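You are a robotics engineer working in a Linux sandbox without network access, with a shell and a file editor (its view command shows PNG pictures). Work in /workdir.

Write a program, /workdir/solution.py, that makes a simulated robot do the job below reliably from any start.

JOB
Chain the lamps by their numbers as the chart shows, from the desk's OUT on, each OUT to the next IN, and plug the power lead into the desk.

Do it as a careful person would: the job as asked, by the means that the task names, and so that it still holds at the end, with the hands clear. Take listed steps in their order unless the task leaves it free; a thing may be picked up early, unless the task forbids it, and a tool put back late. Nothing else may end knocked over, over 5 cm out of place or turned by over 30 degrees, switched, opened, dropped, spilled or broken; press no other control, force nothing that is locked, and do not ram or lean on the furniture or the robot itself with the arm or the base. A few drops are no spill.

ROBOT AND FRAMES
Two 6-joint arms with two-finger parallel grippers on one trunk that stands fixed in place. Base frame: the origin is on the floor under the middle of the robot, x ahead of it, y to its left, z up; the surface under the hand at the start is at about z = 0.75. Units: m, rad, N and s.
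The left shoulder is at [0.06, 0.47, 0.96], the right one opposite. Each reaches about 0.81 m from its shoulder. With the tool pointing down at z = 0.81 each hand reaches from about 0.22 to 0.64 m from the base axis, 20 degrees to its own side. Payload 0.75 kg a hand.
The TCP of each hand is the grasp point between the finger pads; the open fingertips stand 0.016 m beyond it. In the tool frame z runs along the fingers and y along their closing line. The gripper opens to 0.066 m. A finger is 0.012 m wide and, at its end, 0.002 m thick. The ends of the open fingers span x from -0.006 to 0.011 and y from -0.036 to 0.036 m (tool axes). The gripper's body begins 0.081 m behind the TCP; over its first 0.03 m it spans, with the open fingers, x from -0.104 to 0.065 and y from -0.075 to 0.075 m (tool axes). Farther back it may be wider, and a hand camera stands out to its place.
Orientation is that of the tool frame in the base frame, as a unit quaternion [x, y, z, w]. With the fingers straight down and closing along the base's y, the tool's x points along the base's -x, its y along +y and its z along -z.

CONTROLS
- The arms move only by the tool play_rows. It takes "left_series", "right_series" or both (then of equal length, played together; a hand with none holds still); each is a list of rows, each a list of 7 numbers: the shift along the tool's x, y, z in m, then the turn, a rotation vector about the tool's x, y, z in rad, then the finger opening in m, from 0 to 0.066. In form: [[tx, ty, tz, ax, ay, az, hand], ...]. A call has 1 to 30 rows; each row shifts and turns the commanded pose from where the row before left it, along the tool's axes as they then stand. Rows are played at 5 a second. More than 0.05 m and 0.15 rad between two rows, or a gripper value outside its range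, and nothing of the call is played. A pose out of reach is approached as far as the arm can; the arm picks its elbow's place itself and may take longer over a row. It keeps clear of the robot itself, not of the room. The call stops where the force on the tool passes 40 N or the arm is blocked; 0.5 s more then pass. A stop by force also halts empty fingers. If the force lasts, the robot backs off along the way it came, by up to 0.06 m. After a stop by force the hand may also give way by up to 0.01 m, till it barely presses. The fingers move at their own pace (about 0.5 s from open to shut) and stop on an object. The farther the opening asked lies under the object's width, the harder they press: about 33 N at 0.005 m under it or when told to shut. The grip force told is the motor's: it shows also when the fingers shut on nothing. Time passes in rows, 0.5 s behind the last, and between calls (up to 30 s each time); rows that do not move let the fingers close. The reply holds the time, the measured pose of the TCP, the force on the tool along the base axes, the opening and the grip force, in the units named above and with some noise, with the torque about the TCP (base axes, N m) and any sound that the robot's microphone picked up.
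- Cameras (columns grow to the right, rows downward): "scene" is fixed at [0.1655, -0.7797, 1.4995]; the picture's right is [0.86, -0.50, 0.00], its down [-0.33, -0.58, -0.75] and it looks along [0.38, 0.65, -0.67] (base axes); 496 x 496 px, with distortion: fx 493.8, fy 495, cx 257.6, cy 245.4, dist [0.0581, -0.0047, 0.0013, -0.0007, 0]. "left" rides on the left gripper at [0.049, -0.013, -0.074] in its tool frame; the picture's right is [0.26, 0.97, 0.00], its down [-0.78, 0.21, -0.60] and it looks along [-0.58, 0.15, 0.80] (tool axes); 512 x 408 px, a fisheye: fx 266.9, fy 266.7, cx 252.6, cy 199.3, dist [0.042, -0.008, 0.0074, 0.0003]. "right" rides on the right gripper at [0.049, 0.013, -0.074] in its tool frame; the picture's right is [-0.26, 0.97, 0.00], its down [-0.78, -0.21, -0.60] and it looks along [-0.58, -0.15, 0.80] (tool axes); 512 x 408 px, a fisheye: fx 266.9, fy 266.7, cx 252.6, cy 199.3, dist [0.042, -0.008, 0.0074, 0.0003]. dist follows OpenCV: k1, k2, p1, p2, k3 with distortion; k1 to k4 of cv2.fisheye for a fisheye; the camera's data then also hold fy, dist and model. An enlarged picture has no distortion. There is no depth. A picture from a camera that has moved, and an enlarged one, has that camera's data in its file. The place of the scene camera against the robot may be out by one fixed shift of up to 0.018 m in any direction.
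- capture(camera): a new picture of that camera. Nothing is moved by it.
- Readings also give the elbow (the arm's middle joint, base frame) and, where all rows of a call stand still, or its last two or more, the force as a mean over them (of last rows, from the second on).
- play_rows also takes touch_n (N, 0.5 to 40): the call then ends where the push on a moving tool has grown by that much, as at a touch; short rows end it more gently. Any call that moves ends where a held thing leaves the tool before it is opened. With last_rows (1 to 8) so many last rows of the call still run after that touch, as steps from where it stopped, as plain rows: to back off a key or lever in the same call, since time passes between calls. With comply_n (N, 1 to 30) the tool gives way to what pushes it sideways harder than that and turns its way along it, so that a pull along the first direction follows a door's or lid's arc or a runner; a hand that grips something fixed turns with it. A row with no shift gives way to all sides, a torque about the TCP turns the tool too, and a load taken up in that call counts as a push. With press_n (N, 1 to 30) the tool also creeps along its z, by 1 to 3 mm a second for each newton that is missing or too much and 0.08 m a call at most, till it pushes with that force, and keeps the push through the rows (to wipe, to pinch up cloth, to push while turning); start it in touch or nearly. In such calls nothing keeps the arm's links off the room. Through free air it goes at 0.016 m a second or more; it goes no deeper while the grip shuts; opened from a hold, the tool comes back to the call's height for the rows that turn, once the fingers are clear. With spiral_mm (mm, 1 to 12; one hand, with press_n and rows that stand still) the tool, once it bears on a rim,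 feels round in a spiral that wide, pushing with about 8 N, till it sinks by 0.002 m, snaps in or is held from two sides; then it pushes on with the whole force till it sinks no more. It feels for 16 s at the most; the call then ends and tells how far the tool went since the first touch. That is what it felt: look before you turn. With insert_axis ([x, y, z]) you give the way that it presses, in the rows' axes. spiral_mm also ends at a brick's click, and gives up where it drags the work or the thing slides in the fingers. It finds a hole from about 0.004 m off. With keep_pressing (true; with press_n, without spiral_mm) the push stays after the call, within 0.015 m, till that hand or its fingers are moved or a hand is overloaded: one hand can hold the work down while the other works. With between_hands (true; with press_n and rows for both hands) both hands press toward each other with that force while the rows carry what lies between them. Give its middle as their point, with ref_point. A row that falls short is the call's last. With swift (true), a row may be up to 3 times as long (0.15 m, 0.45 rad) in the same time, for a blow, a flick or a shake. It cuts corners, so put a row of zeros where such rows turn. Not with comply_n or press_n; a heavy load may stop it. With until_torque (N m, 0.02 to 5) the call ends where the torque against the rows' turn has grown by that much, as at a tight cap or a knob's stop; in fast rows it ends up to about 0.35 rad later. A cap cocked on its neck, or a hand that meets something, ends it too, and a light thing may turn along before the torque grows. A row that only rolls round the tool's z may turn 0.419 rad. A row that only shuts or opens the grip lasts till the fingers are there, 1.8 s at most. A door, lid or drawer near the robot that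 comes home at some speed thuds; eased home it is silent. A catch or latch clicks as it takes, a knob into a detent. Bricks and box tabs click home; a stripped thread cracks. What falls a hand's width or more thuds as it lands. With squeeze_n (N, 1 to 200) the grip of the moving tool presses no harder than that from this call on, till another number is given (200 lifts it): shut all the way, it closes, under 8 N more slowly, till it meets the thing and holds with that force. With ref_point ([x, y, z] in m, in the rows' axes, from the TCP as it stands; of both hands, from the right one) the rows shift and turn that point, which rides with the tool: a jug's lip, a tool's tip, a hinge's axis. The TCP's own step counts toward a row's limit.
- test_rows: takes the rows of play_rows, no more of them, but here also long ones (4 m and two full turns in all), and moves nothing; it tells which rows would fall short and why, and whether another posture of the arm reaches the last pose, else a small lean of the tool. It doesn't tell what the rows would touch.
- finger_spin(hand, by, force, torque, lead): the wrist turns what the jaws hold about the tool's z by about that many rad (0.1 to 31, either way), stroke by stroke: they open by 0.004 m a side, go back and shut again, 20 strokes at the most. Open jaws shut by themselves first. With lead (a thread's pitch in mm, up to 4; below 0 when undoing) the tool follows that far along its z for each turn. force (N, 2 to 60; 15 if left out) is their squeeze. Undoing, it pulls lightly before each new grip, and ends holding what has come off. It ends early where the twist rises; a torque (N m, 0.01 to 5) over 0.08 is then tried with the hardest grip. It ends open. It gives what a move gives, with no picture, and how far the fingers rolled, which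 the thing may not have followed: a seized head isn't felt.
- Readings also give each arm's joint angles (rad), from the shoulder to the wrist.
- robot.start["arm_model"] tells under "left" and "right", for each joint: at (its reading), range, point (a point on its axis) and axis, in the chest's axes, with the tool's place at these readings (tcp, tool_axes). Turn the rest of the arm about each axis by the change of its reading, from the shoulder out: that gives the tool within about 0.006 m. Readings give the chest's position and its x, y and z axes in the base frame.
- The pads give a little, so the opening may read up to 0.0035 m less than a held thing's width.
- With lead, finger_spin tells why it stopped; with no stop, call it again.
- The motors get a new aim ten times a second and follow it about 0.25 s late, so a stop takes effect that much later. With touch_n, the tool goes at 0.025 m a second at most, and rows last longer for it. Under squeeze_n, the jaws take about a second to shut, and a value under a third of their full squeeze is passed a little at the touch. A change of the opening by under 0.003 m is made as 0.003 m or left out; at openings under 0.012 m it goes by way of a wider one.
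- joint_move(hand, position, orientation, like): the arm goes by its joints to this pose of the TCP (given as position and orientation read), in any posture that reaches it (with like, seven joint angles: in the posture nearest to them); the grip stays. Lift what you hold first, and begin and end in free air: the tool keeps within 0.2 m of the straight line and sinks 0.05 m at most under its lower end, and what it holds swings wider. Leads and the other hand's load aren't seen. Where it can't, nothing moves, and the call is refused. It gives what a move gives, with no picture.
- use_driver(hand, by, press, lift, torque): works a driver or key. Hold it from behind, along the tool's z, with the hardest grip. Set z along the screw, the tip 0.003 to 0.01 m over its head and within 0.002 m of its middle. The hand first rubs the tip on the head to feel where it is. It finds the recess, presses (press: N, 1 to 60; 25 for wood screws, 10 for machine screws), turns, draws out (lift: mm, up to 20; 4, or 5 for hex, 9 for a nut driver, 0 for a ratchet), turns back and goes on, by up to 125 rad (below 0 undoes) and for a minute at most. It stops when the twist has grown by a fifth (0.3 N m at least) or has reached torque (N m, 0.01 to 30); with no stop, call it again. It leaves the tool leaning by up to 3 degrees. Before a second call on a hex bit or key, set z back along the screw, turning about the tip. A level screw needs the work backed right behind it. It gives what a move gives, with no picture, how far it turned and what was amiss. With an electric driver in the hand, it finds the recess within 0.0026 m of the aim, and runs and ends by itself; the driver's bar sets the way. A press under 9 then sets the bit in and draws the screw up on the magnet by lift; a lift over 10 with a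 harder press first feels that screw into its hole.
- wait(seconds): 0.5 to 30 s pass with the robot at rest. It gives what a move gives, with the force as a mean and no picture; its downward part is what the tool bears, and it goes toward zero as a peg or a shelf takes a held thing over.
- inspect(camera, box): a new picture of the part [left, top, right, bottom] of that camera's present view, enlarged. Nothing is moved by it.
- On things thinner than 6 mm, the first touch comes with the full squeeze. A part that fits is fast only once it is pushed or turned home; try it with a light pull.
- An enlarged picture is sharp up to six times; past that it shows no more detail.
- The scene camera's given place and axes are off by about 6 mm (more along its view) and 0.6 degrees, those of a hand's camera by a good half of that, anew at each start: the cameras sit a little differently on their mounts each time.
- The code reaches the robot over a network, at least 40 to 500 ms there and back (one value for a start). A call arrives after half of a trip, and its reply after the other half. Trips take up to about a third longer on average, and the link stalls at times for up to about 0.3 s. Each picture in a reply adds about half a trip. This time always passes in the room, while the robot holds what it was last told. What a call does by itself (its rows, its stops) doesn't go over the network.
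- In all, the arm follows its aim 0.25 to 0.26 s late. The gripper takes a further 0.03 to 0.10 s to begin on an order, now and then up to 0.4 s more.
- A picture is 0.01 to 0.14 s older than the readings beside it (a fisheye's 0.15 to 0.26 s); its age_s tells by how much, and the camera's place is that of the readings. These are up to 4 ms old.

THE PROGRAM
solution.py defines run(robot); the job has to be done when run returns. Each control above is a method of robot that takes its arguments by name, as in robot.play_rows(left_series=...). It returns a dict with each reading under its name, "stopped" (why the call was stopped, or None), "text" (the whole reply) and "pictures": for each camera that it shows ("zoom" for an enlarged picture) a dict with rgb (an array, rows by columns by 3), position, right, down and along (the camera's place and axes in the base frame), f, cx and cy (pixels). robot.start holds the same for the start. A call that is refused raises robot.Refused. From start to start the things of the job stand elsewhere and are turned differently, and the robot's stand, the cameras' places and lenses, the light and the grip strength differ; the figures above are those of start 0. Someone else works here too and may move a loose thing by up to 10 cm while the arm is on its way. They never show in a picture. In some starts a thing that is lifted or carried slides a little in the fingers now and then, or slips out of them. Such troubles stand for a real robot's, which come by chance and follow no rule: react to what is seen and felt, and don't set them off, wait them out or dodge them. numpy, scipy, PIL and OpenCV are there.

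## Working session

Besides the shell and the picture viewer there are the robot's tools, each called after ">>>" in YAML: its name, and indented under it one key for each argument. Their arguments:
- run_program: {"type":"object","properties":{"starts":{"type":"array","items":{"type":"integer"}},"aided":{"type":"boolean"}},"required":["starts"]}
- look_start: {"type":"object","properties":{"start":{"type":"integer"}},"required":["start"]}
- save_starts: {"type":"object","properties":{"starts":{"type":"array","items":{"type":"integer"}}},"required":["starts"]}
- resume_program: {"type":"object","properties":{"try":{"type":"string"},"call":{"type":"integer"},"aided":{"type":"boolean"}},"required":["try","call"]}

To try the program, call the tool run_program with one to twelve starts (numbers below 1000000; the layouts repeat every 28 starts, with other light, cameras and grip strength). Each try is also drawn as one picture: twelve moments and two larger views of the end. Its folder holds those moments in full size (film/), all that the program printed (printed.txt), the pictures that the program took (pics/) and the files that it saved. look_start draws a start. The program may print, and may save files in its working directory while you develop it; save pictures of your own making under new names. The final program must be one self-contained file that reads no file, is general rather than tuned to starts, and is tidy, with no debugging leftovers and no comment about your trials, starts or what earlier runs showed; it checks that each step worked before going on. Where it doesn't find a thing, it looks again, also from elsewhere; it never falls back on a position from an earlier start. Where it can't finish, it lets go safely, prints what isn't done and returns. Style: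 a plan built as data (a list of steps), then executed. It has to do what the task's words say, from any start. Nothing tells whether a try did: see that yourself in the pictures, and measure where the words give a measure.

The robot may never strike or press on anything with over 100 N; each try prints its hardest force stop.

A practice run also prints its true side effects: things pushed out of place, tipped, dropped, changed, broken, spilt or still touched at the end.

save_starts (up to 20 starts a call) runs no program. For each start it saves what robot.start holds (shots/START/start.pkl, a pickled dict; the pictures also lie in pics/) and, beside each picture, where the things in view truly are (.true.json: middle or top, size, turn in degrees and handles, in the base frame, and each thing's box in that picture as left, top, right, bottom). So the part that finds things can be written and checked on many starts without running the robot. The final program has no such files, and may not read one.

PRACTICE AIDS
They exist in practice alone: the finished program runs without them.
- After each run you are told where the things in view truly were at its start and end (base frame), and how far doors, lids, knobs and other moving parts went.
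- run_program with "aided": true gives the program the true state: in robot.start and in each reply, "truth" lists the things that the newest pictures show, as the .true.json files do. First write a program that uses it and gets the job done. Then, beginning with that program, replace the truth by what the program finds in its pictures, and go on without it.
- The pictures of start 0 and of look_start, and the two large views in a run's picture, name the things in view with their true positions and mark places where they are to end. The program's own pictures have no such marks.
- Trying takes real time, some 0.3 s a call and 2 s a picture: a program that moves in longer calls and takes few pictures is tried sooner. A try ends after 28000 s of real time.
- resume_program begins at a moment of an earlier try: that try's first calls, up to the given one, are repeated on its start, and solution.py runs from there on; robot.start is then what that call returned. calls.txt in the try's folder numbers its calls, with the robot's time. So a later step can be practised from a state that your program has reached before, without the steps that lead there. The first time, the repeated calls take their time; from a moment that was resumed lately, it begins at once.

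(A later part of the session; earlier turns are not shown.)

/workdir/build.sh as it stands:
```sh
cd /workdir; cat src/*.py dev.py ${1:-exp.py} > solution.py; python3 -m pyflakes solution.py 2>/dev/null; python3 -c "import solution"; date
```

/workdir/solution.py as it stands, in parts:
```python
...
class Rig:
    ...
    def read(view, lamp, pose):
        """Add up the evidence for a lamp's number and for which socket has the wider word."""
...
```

```bash
cd /workdir && cat src/f_job.py; cat dev.py
```

```text
# ---------------------------------------------------------------- the job

# Tilts and skews of a grasp, the most wanted first. A steeper hand would meet a lamp's head.
DOCKING_TILTS = np.array([18, 22, 26, 30, 35]) * DEG
CARRYING_TILTS = np.array([18, 8, 0, 26, 35]) * DEG
SKEWS = np.array([0, 22, -22]) * DEG
TRAVEL_HEIGHT = 0.82
CORD_SWING = 0.11       # the length over which a cord bends when its plug is moved aside
CORD_REACH = 0.27       # how far apart the cord lets its plugs lie without a pull
TIPPING_ROLL = 54 * DEG
SLIDING_PUSHES = (2, 5, 8, 11, 13, 15, *[17] * 10)
FLUSH = 3 * MM          # how far a plug that has clicked may seem to stand out
ATTEMPTS = 14


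@dataclass(eq=False)
class Step:
    """Put a plug into a socket."""
    title: str
    socket: Socket
    plug: Plug              # as it was last seen
    twin: "Step" = None     # the step for the lead's other plug

    @property
    def colour(self):
        return self.plug.colour

    def hindrance(self, later, poses):
        """How far a later step's plug, at these poses, is in the way of this step's lead.

        It must keep out of the lanes before both sockets. Unless its own socket lies between
        them, it must also keep out of the cord's arch, which it would hook when carried out.
        """
        sockets = [step.socket for step in (self, self.twin) if step]
        ends = np.array([socket.pose[:2, 3] for socket in sockets])
        half = np.ptp(ends[:, 1]) / 2
        depths = [socket.intrusion(poses) for socket in sockets]
        if half and abs(later.socket.pose[1, 3] - ends[:, 1].mean()) > half:
            ahead, aside = ((poses @ np.r_[BODY.mean(axis=0), 1])[..., :2] - ends.mean(axis=0)).T
            arch = 0.05 + 0.11 * np.sqrt(np.maximum(1 - (aside / half) ** 2, 0))
            depths.append(np.minimum(arch + ahead, half - np.abs(aside)))
        return np.max(depths, axis=0)


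def easiest(options, ease):
    """The first option that is easy, or else the least hard one, with its ease."""
    best = (None, -np.inf)
    for option in options:
        value = ease(option)
        if value > best[1]:
            best = (option, value)
        if value >= 1:
            break
    return best


class Job:
    def __init__(self, robot):
        self.hands = [Hand(robot, "left"), Hand(robot, "right")]
        self.rig = Rig(self.hands)
        self.working = None     # the hand that is over the bench
        self.plan = []

    @property
    def waiting(self):
        """The steps that are still to be done, in their order."""
        return list(dict.fromkeys(step for step in self.plan if not step.socket.lead))

    # -- getting about

    def travel(self, hand, pose, pace=0.04):
        """Go to a pose, clear of all that lies on the bench, with the other hand out of the way."""
        if self.working not in (None, hand):
            self.park(self.working)
        self.working = hand
        start, end = (shifted(at, Z * max(TRAVEL_HEIGHT - at[2, 3], 0)) for at in (hand.pose, pose))
        rise, descent = ([way] if low[2, 3] < TRAVEL_HEIGHT else []
                         for way, low in ((start, hand.pose), (pose, pose)))
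        hand.move(*rise, *hand.halfway(start, end), end, *descent, pace=pace)

    def park(self, hand):
        self.working = None
        self.travel(hand, pointing((0.30, 0.40 * hand.side, 1.0), 0))
        self.working = None

    def hand_at(self, y):
        return self.hands[0] if y > 0 else self.hands[1]

    def view_from(self, hand, position, tilt, *part):
        """A picture from about this place, as far as the arm takes it with ease."""
        options = [pointing(position + Y * hand.side * aside, tilt + lean * DEG)
                   for aside in (0, 0.04, 0.08, 0.12) for lean in (0, -10, 10, -20)]
        hand.opening = WIDE_OPEN
        self.travel(hand, easiest(options, lambda pose: hand.ease(pose) + 0.3)[0])
        return hand.look(*part)

    # -- finding the lamps and the desk

    def find_fingers(self, hand):
        for x, y in ((0.27, 0.16), (0.25, 0.30), (0.30, 0.08), (0.22, 0.22)):
            self.travel(hand, pointing((x, y * hand.side, 0.95), 0))
            if hand.find_fingers():
                return
        raise Failure(f"the {hand.name} camera doesn't show its fingers")

    def find_row(self, hand):
        """About how far ahead the lamps' fronts stand."""
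        if self.rig.units:
            return self.rig.front
        for x, y in ((0.36, 0.12), (0.36, 0.32), (0.42, 0.10), (0.30, 0.10)):
            view = self.view_from(hand, np.array([x, y * hand.side, 1.02]), 30 * DEG)
            labels = label_places(view)
            if labels:
                return np.median(labels, axis=0)[0] - LABEL_CENTRE[0]
        raise Failure("no lamp is seen")

    def scan_row(self, hand, back, height, first):
        """Pass along the hand's half of the row till nothing more is to be found there."""
        front = self.find_row(hand)
        for y in hand.side * np.arange(first, 0.62, 0.11):
            view = self.view_from(hand, np.array([front - back, y, height]), 30 * DEG)
            self.rig.sight_lamps(hand, view)
            if self.rig.lamps and not self.rig.desk:
                self.rig.sight_desk(hand, view)
            outermost = max((unit.pose[1, 3] * hand.side for unit in self.rig.units), default=0)
            if y * hand.side > outermost + (0.05 if self.rig.desk else 0.2):
                break

    def survey(self):
        for hand in self.hands:
            self.park(hand)
        for back, height, first in ((0.07, 0.89, 0.03), (0.085, 0.90, 0.08), (0.055, 0.91, 0.05)):
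            for hand in self.hands:
                if hand.mount is hand.given_mount:
                    self.find_fingers(hand)
                self.scan_row(hand, back, height, first)
            if len(self.rig.lamps) == LAMP_COUNT and self.rig.desk:
                return
        raise Failure(f"{len(self.rig.lamps)} lamps and {'a' if self.rig.desk else 'no'} desk are seen")

    def sweep(self, count):
        """The y's from which the bench before the whole row is overlooked."""
        ys = [socket.pose[1, 3] for socket in self.rig.sockets]
        return np.linspace(min(ys) + 0.02, max(ys) + 0.02, count)

    def calibrate(self):
        """See the row once more, with the arms about as they are when they take plugs."""
        for y in self.sweep(6):
            hand = self.hand_at(y)
            view = self.view_from(hand, np.array([self.rig.front - 0.11, y, 0.92]), 0)
            self.rig.sight_again(hand, view)
        self.rig.note_gaps()

    # -- finding plugs

    def overlook(self, x, y, height=1.0):
        """The map of the bench round a place."""
        front = self.rig.front_at(y)
        middle = np.array([min(x, front - 0.105), y, BENCH])
        view = self.view_from(self.hand_at(y), np.array([middle[0] - 0.055, y, height]), 8 * DEG,
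                              middle, 120)
        for socket in self.rig.sockets:
            if socket.lead:
                Plug(socket.lead, socket.pose).hide(view)
        return Overview(view, front)

    def find_leads(self):
        """Each lead as its left and its right plug, seen from the bend of its cord."""
        found = {colour: [] for colour in LEAD_COLOURS}
        for back, count, enough in ((0.10, 5, 2), (0.21, 5, 1), (0.13, 8, 1)):
            for y in self.sweep(count)[::-1]:
                overview = self.overlook(self.rig.front - back, y)
                for colour, known in found.items():
                    clear = [plug for plug in overview.plugs(colour) if plug.quality > 0.6]
                    found[colour] = distinct(known + clear)[:2]
            if all(len(plugs) >= enough for plugs in found.values()):
                return [self.left_and_right(plugs) for plugs in found.values()]
        missing = [colour for colour, plugs in found.items() if not plugs]
        raise Failure(f"no {' or '.join(missing)} lead is seen")

    @staticmethod
    def left_and_right(plugs):
        """A lead's plugs in the order that leaves its cord uncrossed; from one, a guess at both."""
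        leftward = unit_vector(sum(plug.lying[:3, 1] for plug in plugs) + 0.5 * Y)
        if len(plugs) == 1:
            return [Plug(plugs[0].colour, shifted(plugs[0].pose, side * leftward * 28 * MM))
                    for side in (1, -1)]
        return sorted(plugs, key=lambda plug: -leftward @ plug.middle)

    def identify(self, plugs):
        """Give plugs of one colour to the steps whose plugs lay nearest; tells which these are."""
        steps = [step for step in self.waiting if plugs and step.colour == plugs[0].colour]
        apart = [[np.sum((step.plug.middle - plug.middle) ** 2) for plug in plugs] for step in steps]
        pairs = list(zip(*linear_sum_assignment(apart))) if steps else []
        for row, column in pairs:
            steps[row].plug = plugs[column]
        return [steps[row] for row, _ in pairs]

    def find_plug(self, step, overview):
        """Find a step's plug anew, from farther and farther round; or else the lead's other one."""
        wanted = sum(other.colour == step.colour for other in self.waiting)
        x, y = np.mean([other.plug.middle[:2] for other in self.waiting
                        if other.colour == step.colour], axis=0)
        places = [(x, y), step.plug.middle[:2], (x - 0.06, y + 0.07, 0.96), (x - 0.06, y - 0.07, 0.96)]
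        places += [(self.rig.front - back, along) for back in (0.10, 0.21)
                   for along in sorted(self.sweep(5), key=lambda along: abs(along - y))]
        found = [plug for plug in overview.plugs(step.colour)
                 if abs(plug.middle[1] - overview.view.eye[1]) < 0.1]
        for index, position in enumerate(places):
            clear = sum(plug.quality > 0.65 for plug in found)
            if clear >= wanted or (found and index >= (4 if clear else 9)):
                break
            found = distinct(found + self.overlook(*position).plugs(step.colour))
        if not found:
            raise Failure(f"no loose {step.colour} plug is seen")
        if step not in self.identify(found[:wanted]):
            step.plug, step.twin.plug = step.twin.plug, step.plug

    # -- choosing how to take a plug and where to put it

    def grasp_ease(self, grasp, plug_pose):
        tool = plug_pose @ grasp.pose
        if self.rig.clearance(tool, grasp.opening) < 2 * MM:
            return -1.0
        return grasp.hand.ease(tool) + 0.3

    @staticmethod
    def dock_ease(grasp, socket):
        return min(grasp.hand.ease(socket.pose @ frame(-X * back) @ grasp.shut.pose)
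                   for back in (0, STAND_OFF + 10 * MM))

    def best_docker(self, socket):
        return easiest((Grasp(*way) for way in product(self.hands, DOCKING_TILTS)),
                       lambda grasp: self.dock_ease(grasp, socket))[0]

    def grasps(self, plug, attempt, tilts, skews):
        """The ways to take a plug, with the fingers where least lies in their way."""
        overview = plug.overview
        clutter = overview.clutter(plug)

        def in_the_way(along, half):
            zone = lattice(9, half, 0, step=1.5) + X * (along - 2 * MM)
            return overview.at(clutter, place(plug.lying, zone)).mean()

        along, snug = Grasp.along, in_the_way(Grasp.along, 24) > 0.03 or attempt % 4 == 3
        if snug:
            alongs = np.roll([-17 * MM, -24 * MM, -10 * MM], -(attempt // 2))
            along = min(alongs, key=lambda at: in_the_way(at, 12) - 0.03 * (at == alongs[0]))
        return [Grasp(hand, tilt, skew, along, snug)
                for skew in skews for hand in self.hands for tilt in tilts]

    def docking_grasp(self, plug, socket, attempt):
        """A grasp that takes the plug from where it lies right into the socket, or None."""
        grasps = self.grasps(plug, attempt, DOCKING_TILTS, SKEWS)
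        docking = {grasp: self.dock_ease(grasp, socket) for grasp in grasps if not grasp.skew}
        grasp, ease = easiest(grasps, lambda grasp: min(
            docking[grasp.shut], self.grasp_ease(grasp, plug.lying)) - 0.3 * abs(grasp.skew))
        return grasp if ease > min(0.6 - 0.04 * attempt, max(docking.values()) - 0.2) else None

    def free_spot(self, step, plug, ease, roll=0.0):
        """A near place, free and with ease(place) good, where the plug's cord will let it lie."""
        overview, anchor = plug.overview, place(plug.lying, -X * (CORD_SWING + 16 * MM))
        middles = plug.middle + lattice(140, 200, 0, step=10)
        middles = middles[np.linalg.norm(middles - anchor, axis=1) > 0.8 * CORD_SWING]
        yaws = np.arctan2(*(middles - anchor)[:, 1::-1].T)
        spots = np.array([level((*middle[:2], BENCH + BODY[1, 2]), yaw) @ frame(-BODY.mean(axis=0))
                          for middle, yaw in zip(middles, yaws)])
        spine = np.array([[ahead * MM, 0, 0, 1] for ahead in (6, -8, -17, -28)])
        points = (spots @ spine.T).transpose(0, 2, 1)[..., :3]
        free = cv2.distanceTransform((overview.clutter(plug) == 0).astype(np.uint8), cv2.DIST_L2, 3)
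        room = np.minimum(overview.at(free * overview.CELL, points),
                          self.rig.front_at(points[..., 1]) - 15 * MM - points[..., 0])
        cost = (np.linalg.norm(middles - plug.middle, axis=1) + 0.03 * np.abs(yaws)
                + 0.3 * np.abs(middles[:, 1] - step.socket.pose[1, 3])
                + 400 * np.mean(np.maximum(24 * MM - room, 0) ** 2, axis=1)
                + 0.05 * (1 - overview.at(overview.shown, points).mean(axis=1))
                + 12 * sum(socket.intrusion(spots) for socket in self.rig.sockets if socket.lead))
        waiting = self.waiting
        earlier = {other.colour: other for other in waiting[:waiting.index(step)]}
        for index, other in enumerate(earlier.values()):
            if other is not step.twin:
                cost += (3 if index else 12) * other.hindrance(step, spots)
        if step.twin and step.twin.socket.lead:
            root = place(step.twin.socket.pose, BODY[0] * X)
            cost += 12 * np.maximum(np.linalg.norm(points[:, -1] - root, axis=1) - CORD_REACH, 0)
        rolled = frame(Z * 13 * MM, turn(X * roll)) if roll else np.eye(4)
        return easiest((spots[index] @ rolled for index in np.argsort(cost)), ease)

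    # -- taking and putting down

    def take(self, grasp, plug):
        """Shut the fingers on a plug, leading them by pictures."""
        hand = grasp.hand
        hand.opening = grasp.opening
        self.travel(hand, shifted(plug.lying @ frame(-X * 12 * MM), Z * 30 * MM) @ grasp.pose)
        if not plug.follow(hand.look(plug.middle, half=100), 12):
            raise Failure(f"the {plug.colour} plug isn't where it was seen")
        for height, learn in ((20, 0.9), (12, 0.6), (0, 0)):
            hand.glide(shifted(plug.lying @ grasp.pose, Z * height * MM), learn)
        if not plug.follow(hand.look(plug.middle, half=90), 5):
            raise Failure(f"the {plug.colour} plug isn't between the fingers")
< truncated lines 303-344 >
...grasp_ease(hold.grasp, spot) + 0.3 if far_enough else -1

        spots = [self.free_spot(step, plug, ease, roll) for roll in rolls]
        self.put_down(hold, max(spots, key=lambda found: min(found[1], 1) - np.linalg.norm(
            found[0][:3, 3] - plug.middle))[0])

    def set_aside(self, step, attempt, onward=lambda spot: 1):
        """Move a step's plug to a free place at which onward(place) is good."""
        plug = step.plug
        grasps = self.grasps(plug, attempt, CARRYING_TILTS, (*SKEWS, np.pi))
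        grasp, ease = easiest(grasps, lambda grasp: self.grasp_ease(grasp, plug.lying))
        if ease < 0.3:
            raise Failure(f"the {plug.colour} plug is out of reach")

        def ease_at(spot):
            there = onward(spot)
            return there if there < 0.3 else min(there, self.grasp_ease(grasp.shut, spot) + 0.3)

        spot, ease = self.free_spot(step, plug, ease_at)
        if ease < 0.3:
            raise Failure(f"there is no place for the {plug.colour} plug")
        self.put_down(self.pick_up(grasp, plug), spot)

    # -- one step

    def slide_back(self, socket):
        """Slide a socket's unit against the rail by its middle; a plug's push would turn it."""
        face = level(socket.unit.pose[:3, 3] + Z * (SOCKET_HEIGHT + 6 * MM), self.rig.yaw)
        ways = (Grasp(*way, along=-4.6 * MM) for way in product(self.hands, DOCKING_TILTS[2:]))
        grasp = easiest(ways, lambda way: min(way.hand.ease(face @ frame(X * ahead) @ way.pose)
                                              for ahead in (-25 * MM, 15 * MM)))[0]
        hand, depth = grasp.hand, -2 * MM
        hand.opening = 12 * MM
        self.travel(hand, face @ frame(-X * 25 * MM) @ grasp.pose)
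        for back, learn in ((14, 0.9), (7, 0.6), (2, 0)):
            hand.glide(face @ frame(-X * back * MM) @ grasp.pose, learn)
        for force in SLIDING_PUSHES:
            contact = face @ frame(X * (depth + 2 * MM))
            stopped = hand.press(contact @ grasp.pose, contact, force)
            before, depth = depth, between(face, hand.pose @ inverse(grasp.pose))[0]
            if stopped or (force == SLIDING_PUSHES[-1] and depth < before + MM):
                break
        hand.relax()
        hand.move(shifted(hand.pose, (-15 * MM, 0, 10 * MM)), pace=0.015)
        socket.unit.pose = level(socket.unit.pose[:3, 3] + X * max(depth - 2 * MM, 0), self.rig.yaw)
        socket.unit.backed = socket.unit.follow(self.look_at(socket, 0)) is not None

    def in_the_way(self, step, overview):
        """A later step whose plug, as a map shows it, is in the way of this step's lead."""
        for colour in dict.fromkeys(later.colour for later in self.waiting):
            plugs = [plug for plug in overview.plugs(colour) if plug.quality > 0.6]
            for later in self.identify(plugs[:2]) if colour != step.colour else ():
                if step.hindrance(later, later.plug.lying) > 3 * MM:
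                    return later
        return None

    def connect(self, step, attempt):
        """One round of a step: it clears the way, brings the plug within reach or plugs it in."""
        socket, clearing = step.socket, attempt < 6
        if not socket.unit.backed:
            self.slide_back(socket)
        suspects = [later.plug.middle for later in self.waiting if later.colour != step.colour
                    and clearing and step.hindrance(later, later.plug.lying) > 3 * MM]
        for position in (*suspects, socket.pose[:3, 3]):
            overview = self.overlook(*position[:2])
            later = clearing and self.in_the_way(step, overview)
            if later:
                return self.set_aside(later, attempt)
        self.find_plug(step, overview)
        if attempt == 10 and step.twin in self.waiting and step.twin.plug.overview:
            step.plug, step.twin.plug = step.twin.plug, step.plug
        plug = copy(step.plug)
        grasp = self.docking_grasp(plug, socket, attempt)
        if not grasp:
            docker = self.best_docker(socket)
            return self.set_aside(step, attempt, lambda spot: self.grasp_ease(docker, spot))
        hold = self.pick_up(grasp, step.plug)
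        if hold.covered or not hold.by_its_sides:
            return self.lay_free(step, hold, plug)
        docking = Docking(hold, socket)
        try:
            self.travel(hold.hand, docking.tool_at(-STAND_OFF - 15 * MM, (0, 10 * MM)), pace=0.025)
            docking.enter()
        except Failure:
            if hold.hand.gap > 5 * MM:
                hold.hand.glide(shifted(hold.hand.pose, -X * 20 * MM))
                self.put_down(hold, plug.lying)
                socket.unit.follow(self.look_at(socket, 0))
            raise
        socket.lead = plug.colour
        socket.unit.backed = socket.clicked = docking.push_home()
        return self.let_go(hold.hand)

    def look_at(self, socket, aside):
        """A near picture of a socket and the rest of its unit."""
        hand = self.hand_at(socket.pose[1, 3])
        options = [pointing(place(socket.pose, (-back, aside, 0.06 + abs(aside))), tilt)
                   for back in (0.02, 0.04) for tilt in DOCKING_TILTS]
        hand.opening = WIDE_OPEN
        self.travel(hand, easiest(options, lambda pose: hand.ease(pose) + 0.4)[0])
        return hand.look(place(socket.pose, (0, -socket.offset / 2, 5 * MM)), half=110)

    def is_home(self, step):
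        """Whether the step's plug sits right in its socket; one that stands out is pushed again."""
        socket, standing_out = step.socket, []
        for aside in (0, -socket.offset / 2, socket.offset / 2):
            view, plug = self.look_at(socket, aside), Plug(step.colour, socket.pose)
            seen, rest = plug.follow(view, 10), copy(view)
            if seen:
                plug.hide(rest)
            unit_pose = socket.unit.follow(rest)
            if unit_pose is not None and socket.looks_empty(rest):
                socket.lead = None
                return False
            if seen and unit_pose is not None:
                standing_out.append((plug.standing_out(view, unit_pose @ frame(socket.centre)), plug))
                if standing_out[-1][0] < (FLUSH if socket.clicked else MM):
                    return True
        if socket.clicked and len(standing_out) < 2:
            print(f"{step.title}: the plug has clicked, but isn't seen clearly")
            return True
        if not standing_out:
            socket.lead = None
            return False
        gap, plug = min(standing_out, key=lambda entry: entry[0])
        docking = Docking(self.take(self.best_docker(socket), plug), socket)
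        docking.observe(with_tip=False)
        socket.clicked = docking.push_home() or (socket.clicked and gap < FLUSH + MM)
        self.let_go(docking.hand)
        return socket.clicked

    def carry_out(self, step):
        for attempt in range(ATTEMPTS):
            try:
                if not step.socket.lead:
                    self.connect(step, attempt)
                if step.socket.lead and self.is_home(step):
                    return
            except Failure as failure:
                print(f"{step.title}: {failure}")
                if self.working:
                    self.let_go(self.working)
        raise Failure(f"{step.title} couldn't be plugged")

    def make_plan(self, leads):
        """The steps in the chart's order, each link with the lead that lies nearest to it."""
        desk = self.rig.desk
        chain = [("the desk's OUT", next(socket for socket in desk.sockets if not socket.round))]
        for number, lamp in enumerate(self.rig.numbered_lamps(), 1):
            inlet, outlet = (lamp.sockets[index] for index in np.argsort(lamp.lettering))
            chain += [(f"lamp {number}'s IN", inlet), (f"lamp {number}'s OUT", outlet)]
        links = list(zip(chain[0::2], chain[1::2]))
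        ends = np.array([[socket.pose[1, 3] for _, socket in link] for link in links])
        lying = np.array([[plug.middle[1] for plug in lead] for lead in leads])
        nearest = linear_sum_assignment((ends.mean(axis=1)[:, None] - lying.mean(axis=1)) ** 2)[1]
        steps = []
        for link, (start, end), index in zip(links, ends, nearest):
            plugs = leads[index] if start > end else leads[index][::-1]
            first, second = (Step(*named, plug) for named, plug in zip(link, plugs))
            first.twin, second.twin = second, first
            steps += [first, second]
        socket = next(socket for socket in desk.sockets if socket.round)
        power = Step("the desk's power socket", socket,
                     Plug(POWER, socket.pose @ frame((-0.1, 0.05, 0))))
        # A step that is already done is only checked: so the chain is gone over before the power,
        # and the plug beside the power's once more after it.
        return steps + steps[::-1] + [power, steps[0]]


def run(robot):
    job = Job(robot)
    try:
        job.survey()
        job.calibrate()
        job.plan = job.make_plan(job.find_leads())
        for step in job.plan:
            job.carry_out(step)
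    except (Failure, robot.Refused) as failure:
        undone = ", ".join(step.title for step in job.waiting) if job.plan else "any socket"
        print(f"Stopped: {failure}. Not plugged: {undone}.")
    for hand in job.hands:
        try:
            job.park(hand)
        except (Failure, robot.Refused) as failure:
            print(f"The {hand.name} hand isn't parked: {failure}.")

# ================= dev helpers
import pickle as _pk, functools as _ft
np.set_printoptions(suppress=True,linewidth=200,precision=2)
_S=dict(calls=0,clock=0,view=0,depth=0,reply=None)
def keep(tag,**k):
    with open('log.pkl','ab') as f: _pk.dump(dict(tag=tag,call=_S['calls'],clock=_S['clock'],**k),f)
def mm(v): return np.round(np.asarray(v)*1000,1)
def six(v): return '%6.1f %6.1f %6.1f | %5.1f %5.1f %5.1f'%(*(v[:3]*1000),*(v[3:]/DEG))
def p6(T): return six(between(np.eye(4),T))
_print=print
def say(*a):
    with open('trace.txt','a') as f: _print('%4d %5.0f'%(_S['calls'],_S['clock']),*a,file=f)
def print(*a): say('>>>',*a); _print(*a)
class _Proxy:
    def __init__(s,r): s.r=r; s.start=r.start; s.Refused=r.Refused
    def __getattr__(s,n):
        def f(**k):
            _S['calls']+=1; R=getattr(s.r,n)(**k); _S['clock']=R.get('clock',_S['clock']); _S['reply']=R
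            if R.get('stopped') or R.get('heard') or 'out of reach' in R['text']:
                say('   !!',R.get('stopped'),R.get('heard'),[l for l in R['text'].split('\n') if 'out of reach' in l])
            return R
        return f
def _after(owner,name):
    def deco(g):
        f=getattr(owner,name) if owner else globals()[name]
        def w(*a,**k):
            try: r=f(*a,**k)
            except Failure as e: g(e,*a,**k); raise
            g(r,*a,**k); return r
        if owner: setattr(owner,name,w)
        else: globals()[name]=w
    return deco
_play=Hand.play
def _logged(self,rows,**o):
    aim=self.aim; q0=self.joints.copy(); r=_play(self,rows,**o); R=_S['reply']
    keep('call',hand=self.name,aim=self.solve(aim,self.joints),q=self.joints.copy(),q0=q0,F=self.force,T=np.array(R[self.name+'_wrist_torque']),stopped=r,heard=R.get('heard'),n=len(rows),gap=self.gap,pose=self.pose)
    self._lag=aim[:3,3]-self.chain(self.joints)[0][:3,3]
    return r
Hand.play=_logged
@_after(Hand,'look')
def _(v,h,*a,**k):
    import sys
    f=sys._getframe(2); names=[]
    while f and len(names)<2:
        if f.f_code.co_name not in('w','_o','look','view_from','<listcomp>'): names.append(f.f_code.co_name)
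        f=f.f_back
    v.n=_S['calls']; keep('view',hand=h.name,gap=h.gap,who='<'.join(names),**{k:getattr(v,k) for k in('size','focal','centre','fisheye','pose','joints','tool')})
@_after(None,'fit_outline')
def _(fit,v,im,pose,outline,*a,**k):
    keep('fit',n=v.n,pose=fit.pose,cam=v.pose,px=v.project(place(fit.pose,outline(fit.pose)[:,:3])).astype(np.float32),agree=fit.agreeing,vis=fit.visible)
@_after(Hand,'find_fingers')
def _(r,h): say('fingers',r,six(between(h.given_mount,h.mount)))
@_after(Rig,'sight_lamps')
def _(r,g,h,v): say('lamps',r,len(g.lamps),mm(v.tool[:3,3]))
@_after(Job,'survey')
def _(r,j):
    for u in j.rig.units: say(u.is_desk,p6(u.pose),u.digit_scores,u.lettering)
def _pp(p): return '%s(%d,%d,%d,%.2f)'%(p.colour[:3],*mm(p.pose[:2,3]),heading(p.pose)/DEG,p.quality)
@_after(Overview,'plugs')
def _(r,o,c):
    if r: say('   over',' '.join(map(_pp,r)))
@_after(Job,'make_plan')
def _(r,j,l):
    for s in r[:10]: say('plan',s.title,round(float(s.socket.pose[1,3])*1e3),_pp(s.plug))
@_after(Plug,'follow')
def _(r,p,v,*a):
    keep('follow',n=v.n,pose=p.pose,colour=p.colour,q=p.quality,ok=r)
    if not r: say('   follow failed',p.colour,p6(p.pose),'q %.2f c %.2f'%(p.quality,p.coloured_share(v)))
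@_after(Job,'pick_up')
def _(r,j,g,p): say('pick',g.hand.name,'tilt %.0f skew %.0f along %.0f %s'%(g.tilt/DEG,g.skew/DEG,g.along/MM,'SNUG'*int(g.snug)),_pp(p),'gap',mm(g.hand.gap),r if isinstance(r,Failure) else 'seat '+six(between(inverse(g.shut.pose),r.seat))+' COVERED'*int(r.covered)+' TIPLESS'*int(p.tipless))
@_after(Job,'put_down')
def _(r,j,h,s): say('put down',p6(s))
@_after(Job,'in_the_way')
def _(r,j,s,o):
    if r: say('IN THE WAY',s.title,_pp(r.plug),'of',r.title,'by %.0f'%(1e3*s.hindrance(r,r.plug.lying)))
@_after(Job,'docking_grasp')
def _(r,j,p,s,a):
    if not r: say('STAGING',_pp(p),'for',mm(s.pose[:2,3]))
@_after(Job,'free_spot')
def _(r,j,*a): say('   spot',p6(r[0]),'ease %.2f'%r[1])
@_after(Plug,'search_slid')
def _(r,p,*a): say('   slid search, q was %.2f'%p.quality,six(between(p.pose,r)))
_obs=Docking.observe
def _o(d,*a,**k):
    t0=d.tip; s0=d.hold.seat; r=_obs(d,*a,**k)
    say('  see',r,'kin',mm(t0),'vis',mm(d.tip),'seat',six(between(s0,d.hold.seat)),'q %.2f'%d.hold.plug.quality); keep('see',kin=t0,vis=d.tip,seat=d.hold.seat,mouth=d.mouth,ok=r,colour=d.hold.plug.colour,hand=d.hand.name); return r
Docking.observe=_o
@_after(Docking,'press')
def _(r,d,dep,ac,f,lean=None):
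    if f>2 or f<0: say('  press',f,mm(d.tip),'F',d.hand.force,'lag',mm(d.hand._lag),'' if lean is None or not np.any(lean) else 'WIGGLE %s'%(np.array(lean)/DEG))
@_after(Plug,'standing_out')
def _(r,p,v,m): say('   out %.1f'%(r*1e3),six(between(m,p.pose)))
@_after(Rig,'note_gaps')
def _(r,g): say('gaps',[(round(u.pose[0,3]*1e3),round(u.pose[1,3]*1e3),round(float(heading(u.pose)/DEG),1),bool(u.backed)) for u in sorted(g.units,key=lambda u:-u.pose[1,3])])
@_after(Job,'slide_back')
def _(r,j,s): say('SLID',p6(s.unit.pose),s.unit.backed)
@_after(Hand,'press')
def _(r,h,pose,c,f):
    import sys
    if sys._getframe(2).f_code.co_name=='slide_back': say('  slide',f,six(between(pose,h.pose)),mm(h.pose[:3,3]),'F',h.force)
@_after(Job,'is_home')
def _(r,j,s): say('HOME' if r==True else 'NOT HOME',s.title,'clicked' if s.socket.clicked else 'NO CLICK','unit',p6(s.socket.unit.pose))
_run=run
def run(robot): _run(_Proxy(robot))
```

```bash
cd /workdir && sed -n 295,350p src/f_job.py; cat tr.sh; cat vw.py; ls runs | tail -20
```

```text
        hand.opening = grasp.opening
        self.travel(hand, shifted(plug.lying @ frame(-X * 12 * MM), Z * 30 * MM) @ grasp.pose)
        if not plug.follow(hand.look(plug.middle, half=100), 12):
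            raise Failure(f"the {plug.colour} plug isn't where it was seen")
        for height, learn in ((20, 0.9), (12, 0.6), (0, 0)):
            hand.glide(shifted(plug.lying @ grasp.pose, Z * height * MM), learn)
        if not plug.follow(hand.look(plug.middle, half=90), 5):
            raise Failure(f"the {plug.colour} plug isn't between the fingers")
        hand.grip(0.0)
        return Hold(grasp, plug)

    def pick_up(self, grasp, plug):
        """Take a plug and lift it a little, drawing it from under what may lie over it."""
        hold, hand = self.take(grasp, plug), grasp.hand
        backward, tip = -plug.lying[:3, 0], place(plug.pose, plug.tip[1] * X)
        near_row = np.clip(tip[0] - self.rig.front_at(tip[1]) + 50 * MM, 0, 35 * MM)
        drawn = shifted(hand.pose, backward * near_row * max(-backward[0], 0))
        hand.move(shifted(drawn, Z * 4 * MM), shifted(drawn, Z * 22 * MM), pace=0.015)
        hold.check()
        if hold.by_its_sides:
            hold.look()
        if hold.covered:
            hand.move(shifted(hand.pose, backward * 30 * MM), pace=0.015)
            hold.look()
        return hold

    def let_go(self, hand):
        """Open the fingers without a jerk and take them up and back."""
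        hand.relax()
        hand.grip(max(26 * MM, hand.opening))
        hand.move(shifted(hand.pose, (-8 * MM, 0, 40 * MM)), pace=0.015)

    def put_down(self, hold, spot):
        hand, above = hold.hand, hold.tool_for(shifted(spot, Z * 18 * MM))
        if np.linalg.norm(above[:2, 3] - hand.pose[:2, 3]) < 60 * MM and hold.covered:
            hand.move(above, pace=0.015)
        else:
            self.travel(hand, above, pace=0.025)
        for height, learn in ((7, 0.8), (1, 0)):
            hand.glide(hold.tool_for(shifted(spot, Z * height * MM)), learn)
        self.let_go(hand)
        hold.plug.pose = spot

    def lay_free(self, step, hold, plug):
        """Put a plug that is covered or didn't lie flat down nearby, free and flat."""
        rolls, least = ((TIPPING_ROLL, -TIPPING_ROLL), 0) if hold.on_its_side else ((0,), 35 * MM)

        def ease(spot):
            far_enough = np.linalg.norm(spot[:2, 3] - plug.pose[:2, 3]) >= least
            return self.grasp_ease(hold.grasp, spot) + 0.3 if far_enough else -1

        spots = [self.free_spot(step, plug, ease, roll) for roll in rolls]
        self.put_down(hold, max(spots, key=lambda found: min(found[1], 1) - np.linalg.norm(
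            found[0][:3, 3] - plug.middle))[0])

    def set_aside(self, step, attempt, onward=lambda spot: 1):
for r in "$@"; do echo "== $r"; cut -c1-170 runs/$r/trace.txt | grep -v "lamps \|over \|press\|  see \|slide\|   out \| plan \|fingers True\| False  \| True  \|gaps\|snap\|  spot\|[0-9] HOME.* clicked" | sed 's/ seat.*|.*\( [A-Z]\{4,\}.*\)$/\1/; s/ seat .*//; s/ 757.6 |.* \([-0-9.]*\)$/ h\1/; s/  */ /g'; done
from off import *
ims=[]; cols=4; nofit=False
for a in sys.argv[1:]:
    if a.startswith('-c'): cols=int(a[2:]); continue
    if a=='-n': nofit=True; continue
    run,sel=a.split(':'); run=run.replace('/','_start'); run=run.zfill(3+len(run)-run.index('_'))
    if sel[0].isdigit():
        s=set()
        for p in sel.split(','):
            b=list(map(int,p.split('-'))); s|=set(range(b[0],b[-1]+1))
        sel=s
    ims+=[draw(v,fits=not nofit) for v in views(run,sel)]
g=grid(ims,cols)
if g.shape[1]>1700: g=cv2.resize(g,None,fx=1700/g.shape[1],fy=1700/g.shape[1],interpolation=cv2.INTER_AREA)
save('a.png',g); print(len(ims))
017_start4
017_start8
018_start0
018_start1
018_start4
018_start5
018_start6
018_start8
019_start3
019_start4
019_start5
019_start7
019_start8
019_start9
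020_start10
020_start11
020_start5
020_start7
020_start8
020_start9
```

```bash
cd /workdir && awk '$1>=230 && $1<=380' runs/020_start11/trace.txt | grep -v "press\|  see" | cut -c1-200
```

```text
 237   230 pick right tilt 18 skew 0 along -17  whi(387,-192,21,0.93) gap 15.7 seat   -1.9   -0.1   -0.7 |  -0.1  -0.1   0.2
 253   244    !! None snap []
 258   248    out 1.1   -2.1    0.0    1.4 |   0.9   2.1   0.4
 258   248 HOME lamp 2's OUT clicked unit  502.1 -256.3  750.0 |   0.0   0.0  -0.6
 260   250    over whi(371,-141,43,0.67)
 260   250    over blu(456,-327,-25,0.71)
 260   250    over whi(371,-141,43,0.67)
 266   257    follow failed white  367.0 -136.3  755.9 |  -0.7   1.0  41.4 q 0.32 c 0.21
 266   257 pick right tilt 18 skew 0 along -24 SNUG whi(367,-136,41,0.32) gap 25.2 the white plug isn't between the fingers
 266   257 >>> lamp 3's IN: the white plug isn't between the fingers
 271   262    over whi(372,-141,66,0.64)
 271   262    over whi(372,-141,66,0.64)
 273   264    over whi(371,-145,66,0.72)
 281   274 pick right tilt 18 skew 0 along -24 SNUG whi(370,-135,65,0.75) gap 2.5 the fingers don't hold the white plug
 281   274 >>> lamp 3's IN: the fingers don't hold the white plug
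 286   280    over whi(375,-69,79,0.81)
 286   280    over blu(455,-329,-24,0.81)
 286   280    over whi(375,-69,79,0.81)
 295   290    slid search, q was 0.41    0.0    0.0    1.5 |   0.0   0.0   0.0
 295   290 pick right tilt 18 skew 0 along -10 SNUG whi(370,-65,83,0.68) gap 16.5 seat    2.1    2.3   -2.7 |   1.5   7.1   2.1
 298   295    slid search, q was 0.62   -1.6    0.0   -1.0 |   0.0   6.0  -0.0
 302   298    slid search, q was 0.54   -0.1    0.0    1.0 |  -0.0  -6.0   0.0
 304   300    slid search, q was 0.55   -1.5    0.0    0.0 |   0.0   0.0   0.0
 306   301    slid search, q was 0.56    0.0    0.0    0.0 |   0.0   0.0   0.0
 308   302    slid search, q was 0.67    1.3    0.0    0.6 |  -0.0 -12.0   0.0
 312   306    slid search, q was 0.64   -0.2    0.0    2.1 |  -0.0 -12.0   0.0
 320   315    follow failed white  502.8  -96.1  773.4 |  -3.2  -1.4  -3.0 q 0.34 c 0.20
 320   315 NOT HOME lamp 3's IN NO CLICK unit  500.7 -128.0  750.0 |   0.0   0.0  -0.0
 325   321   slide 2    2.3    1.5    0.0 |  -0.1   0.3  -0.6 [ 490.7 -126.3  792.2] F [-9.7 -5.8  3. ]
 326   322   slide 5    2.2    1.5    0.4 |   0.2   0.5  -0.5 [ 490.8 -126.4  791.9] F [-12.9  -6.7   2.7]
 327   323   slide 8    2.3    1.1    0.8 |   0.3   0.3  -0.3 [ 491.  -126.8  791.5] F [-9.2  2.4  2.3]
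 328   324   slide 11    2.4    1.1    0.8 |   0.3   0.3  -0.4 [ 491.1 -126.8  791.4] F [-20.3  -5.5   1.5]
 329   325   slide 13    2.5    0.9    0.9 |   0.4   0.3  -0.5 [ 491.2 -127.   791.3] F [-18.4  -2.1   3.1]
 330   326   slide 15    2.9   -0.2    1.0 |   0.5   0.4  -0.6 [ 491.  -128.1  791. ] F [-22.6  -6.5   2.4]
 331   327   slide 17    2.6   -0.2    1.3 |   0.5   0.4  -0.5 [ 491.1 -128.1  790.9] F [-21.4  -2.    2.3]
 335   331 SLID  498.4 -127.2  750.0 |   0.0   0.0  -1.2 True
 337   333    over whi(446,-103,47,0.81)
 337   333    over blu(453,-324,-22,0.98)
 337   333    over whi(446,-103,47,0.81)
 344   340    !! stopped in row 1 (right hand): the force on the tool passed its limit at 40 N (the readings are from after the stop); the commanded pose is now the measured one None []
 348   343 pick right tilt 18 skew 0 along -24 SNUG whi(425,-122,47,0.87) gap 16.2 seat    1.4   -2.5   -6.7 |  -7.0   3.1  -2.3
 380   373    !! None snap []
```

```bash
cd /workdir && python3 vw.py 20/11:260-352 -c5
```

```text
25
```

View /workdir/v/a.png

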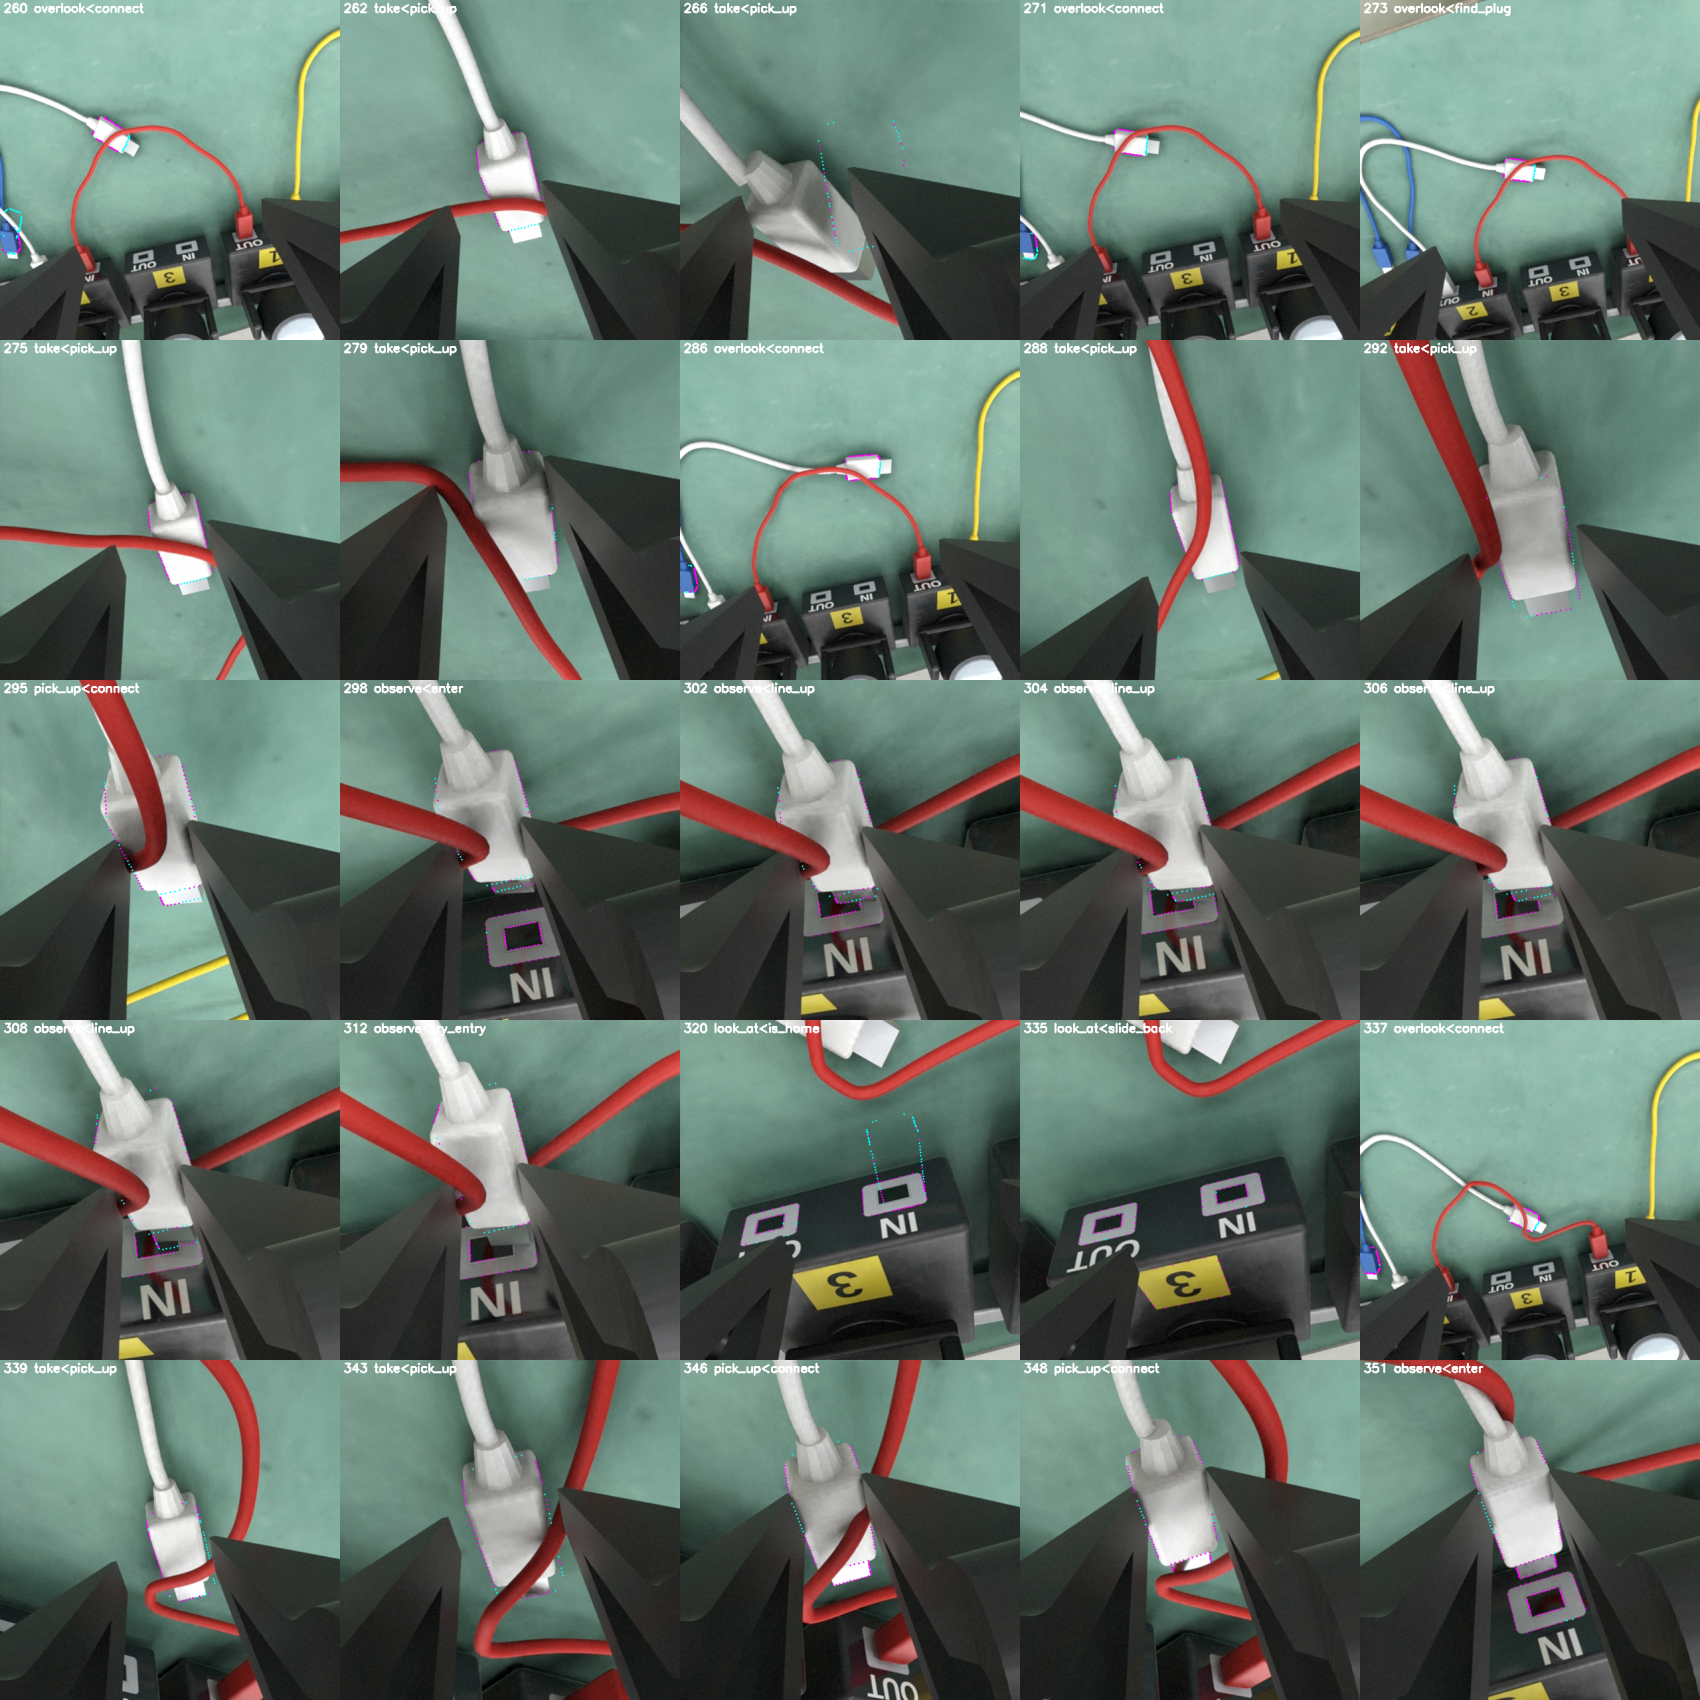

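```bash
cd /workdir && sh build.sh && python3 -c "import ast;ast.parse(open('solution.py').read())"
```

```text
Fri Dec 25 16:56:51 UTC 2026
```

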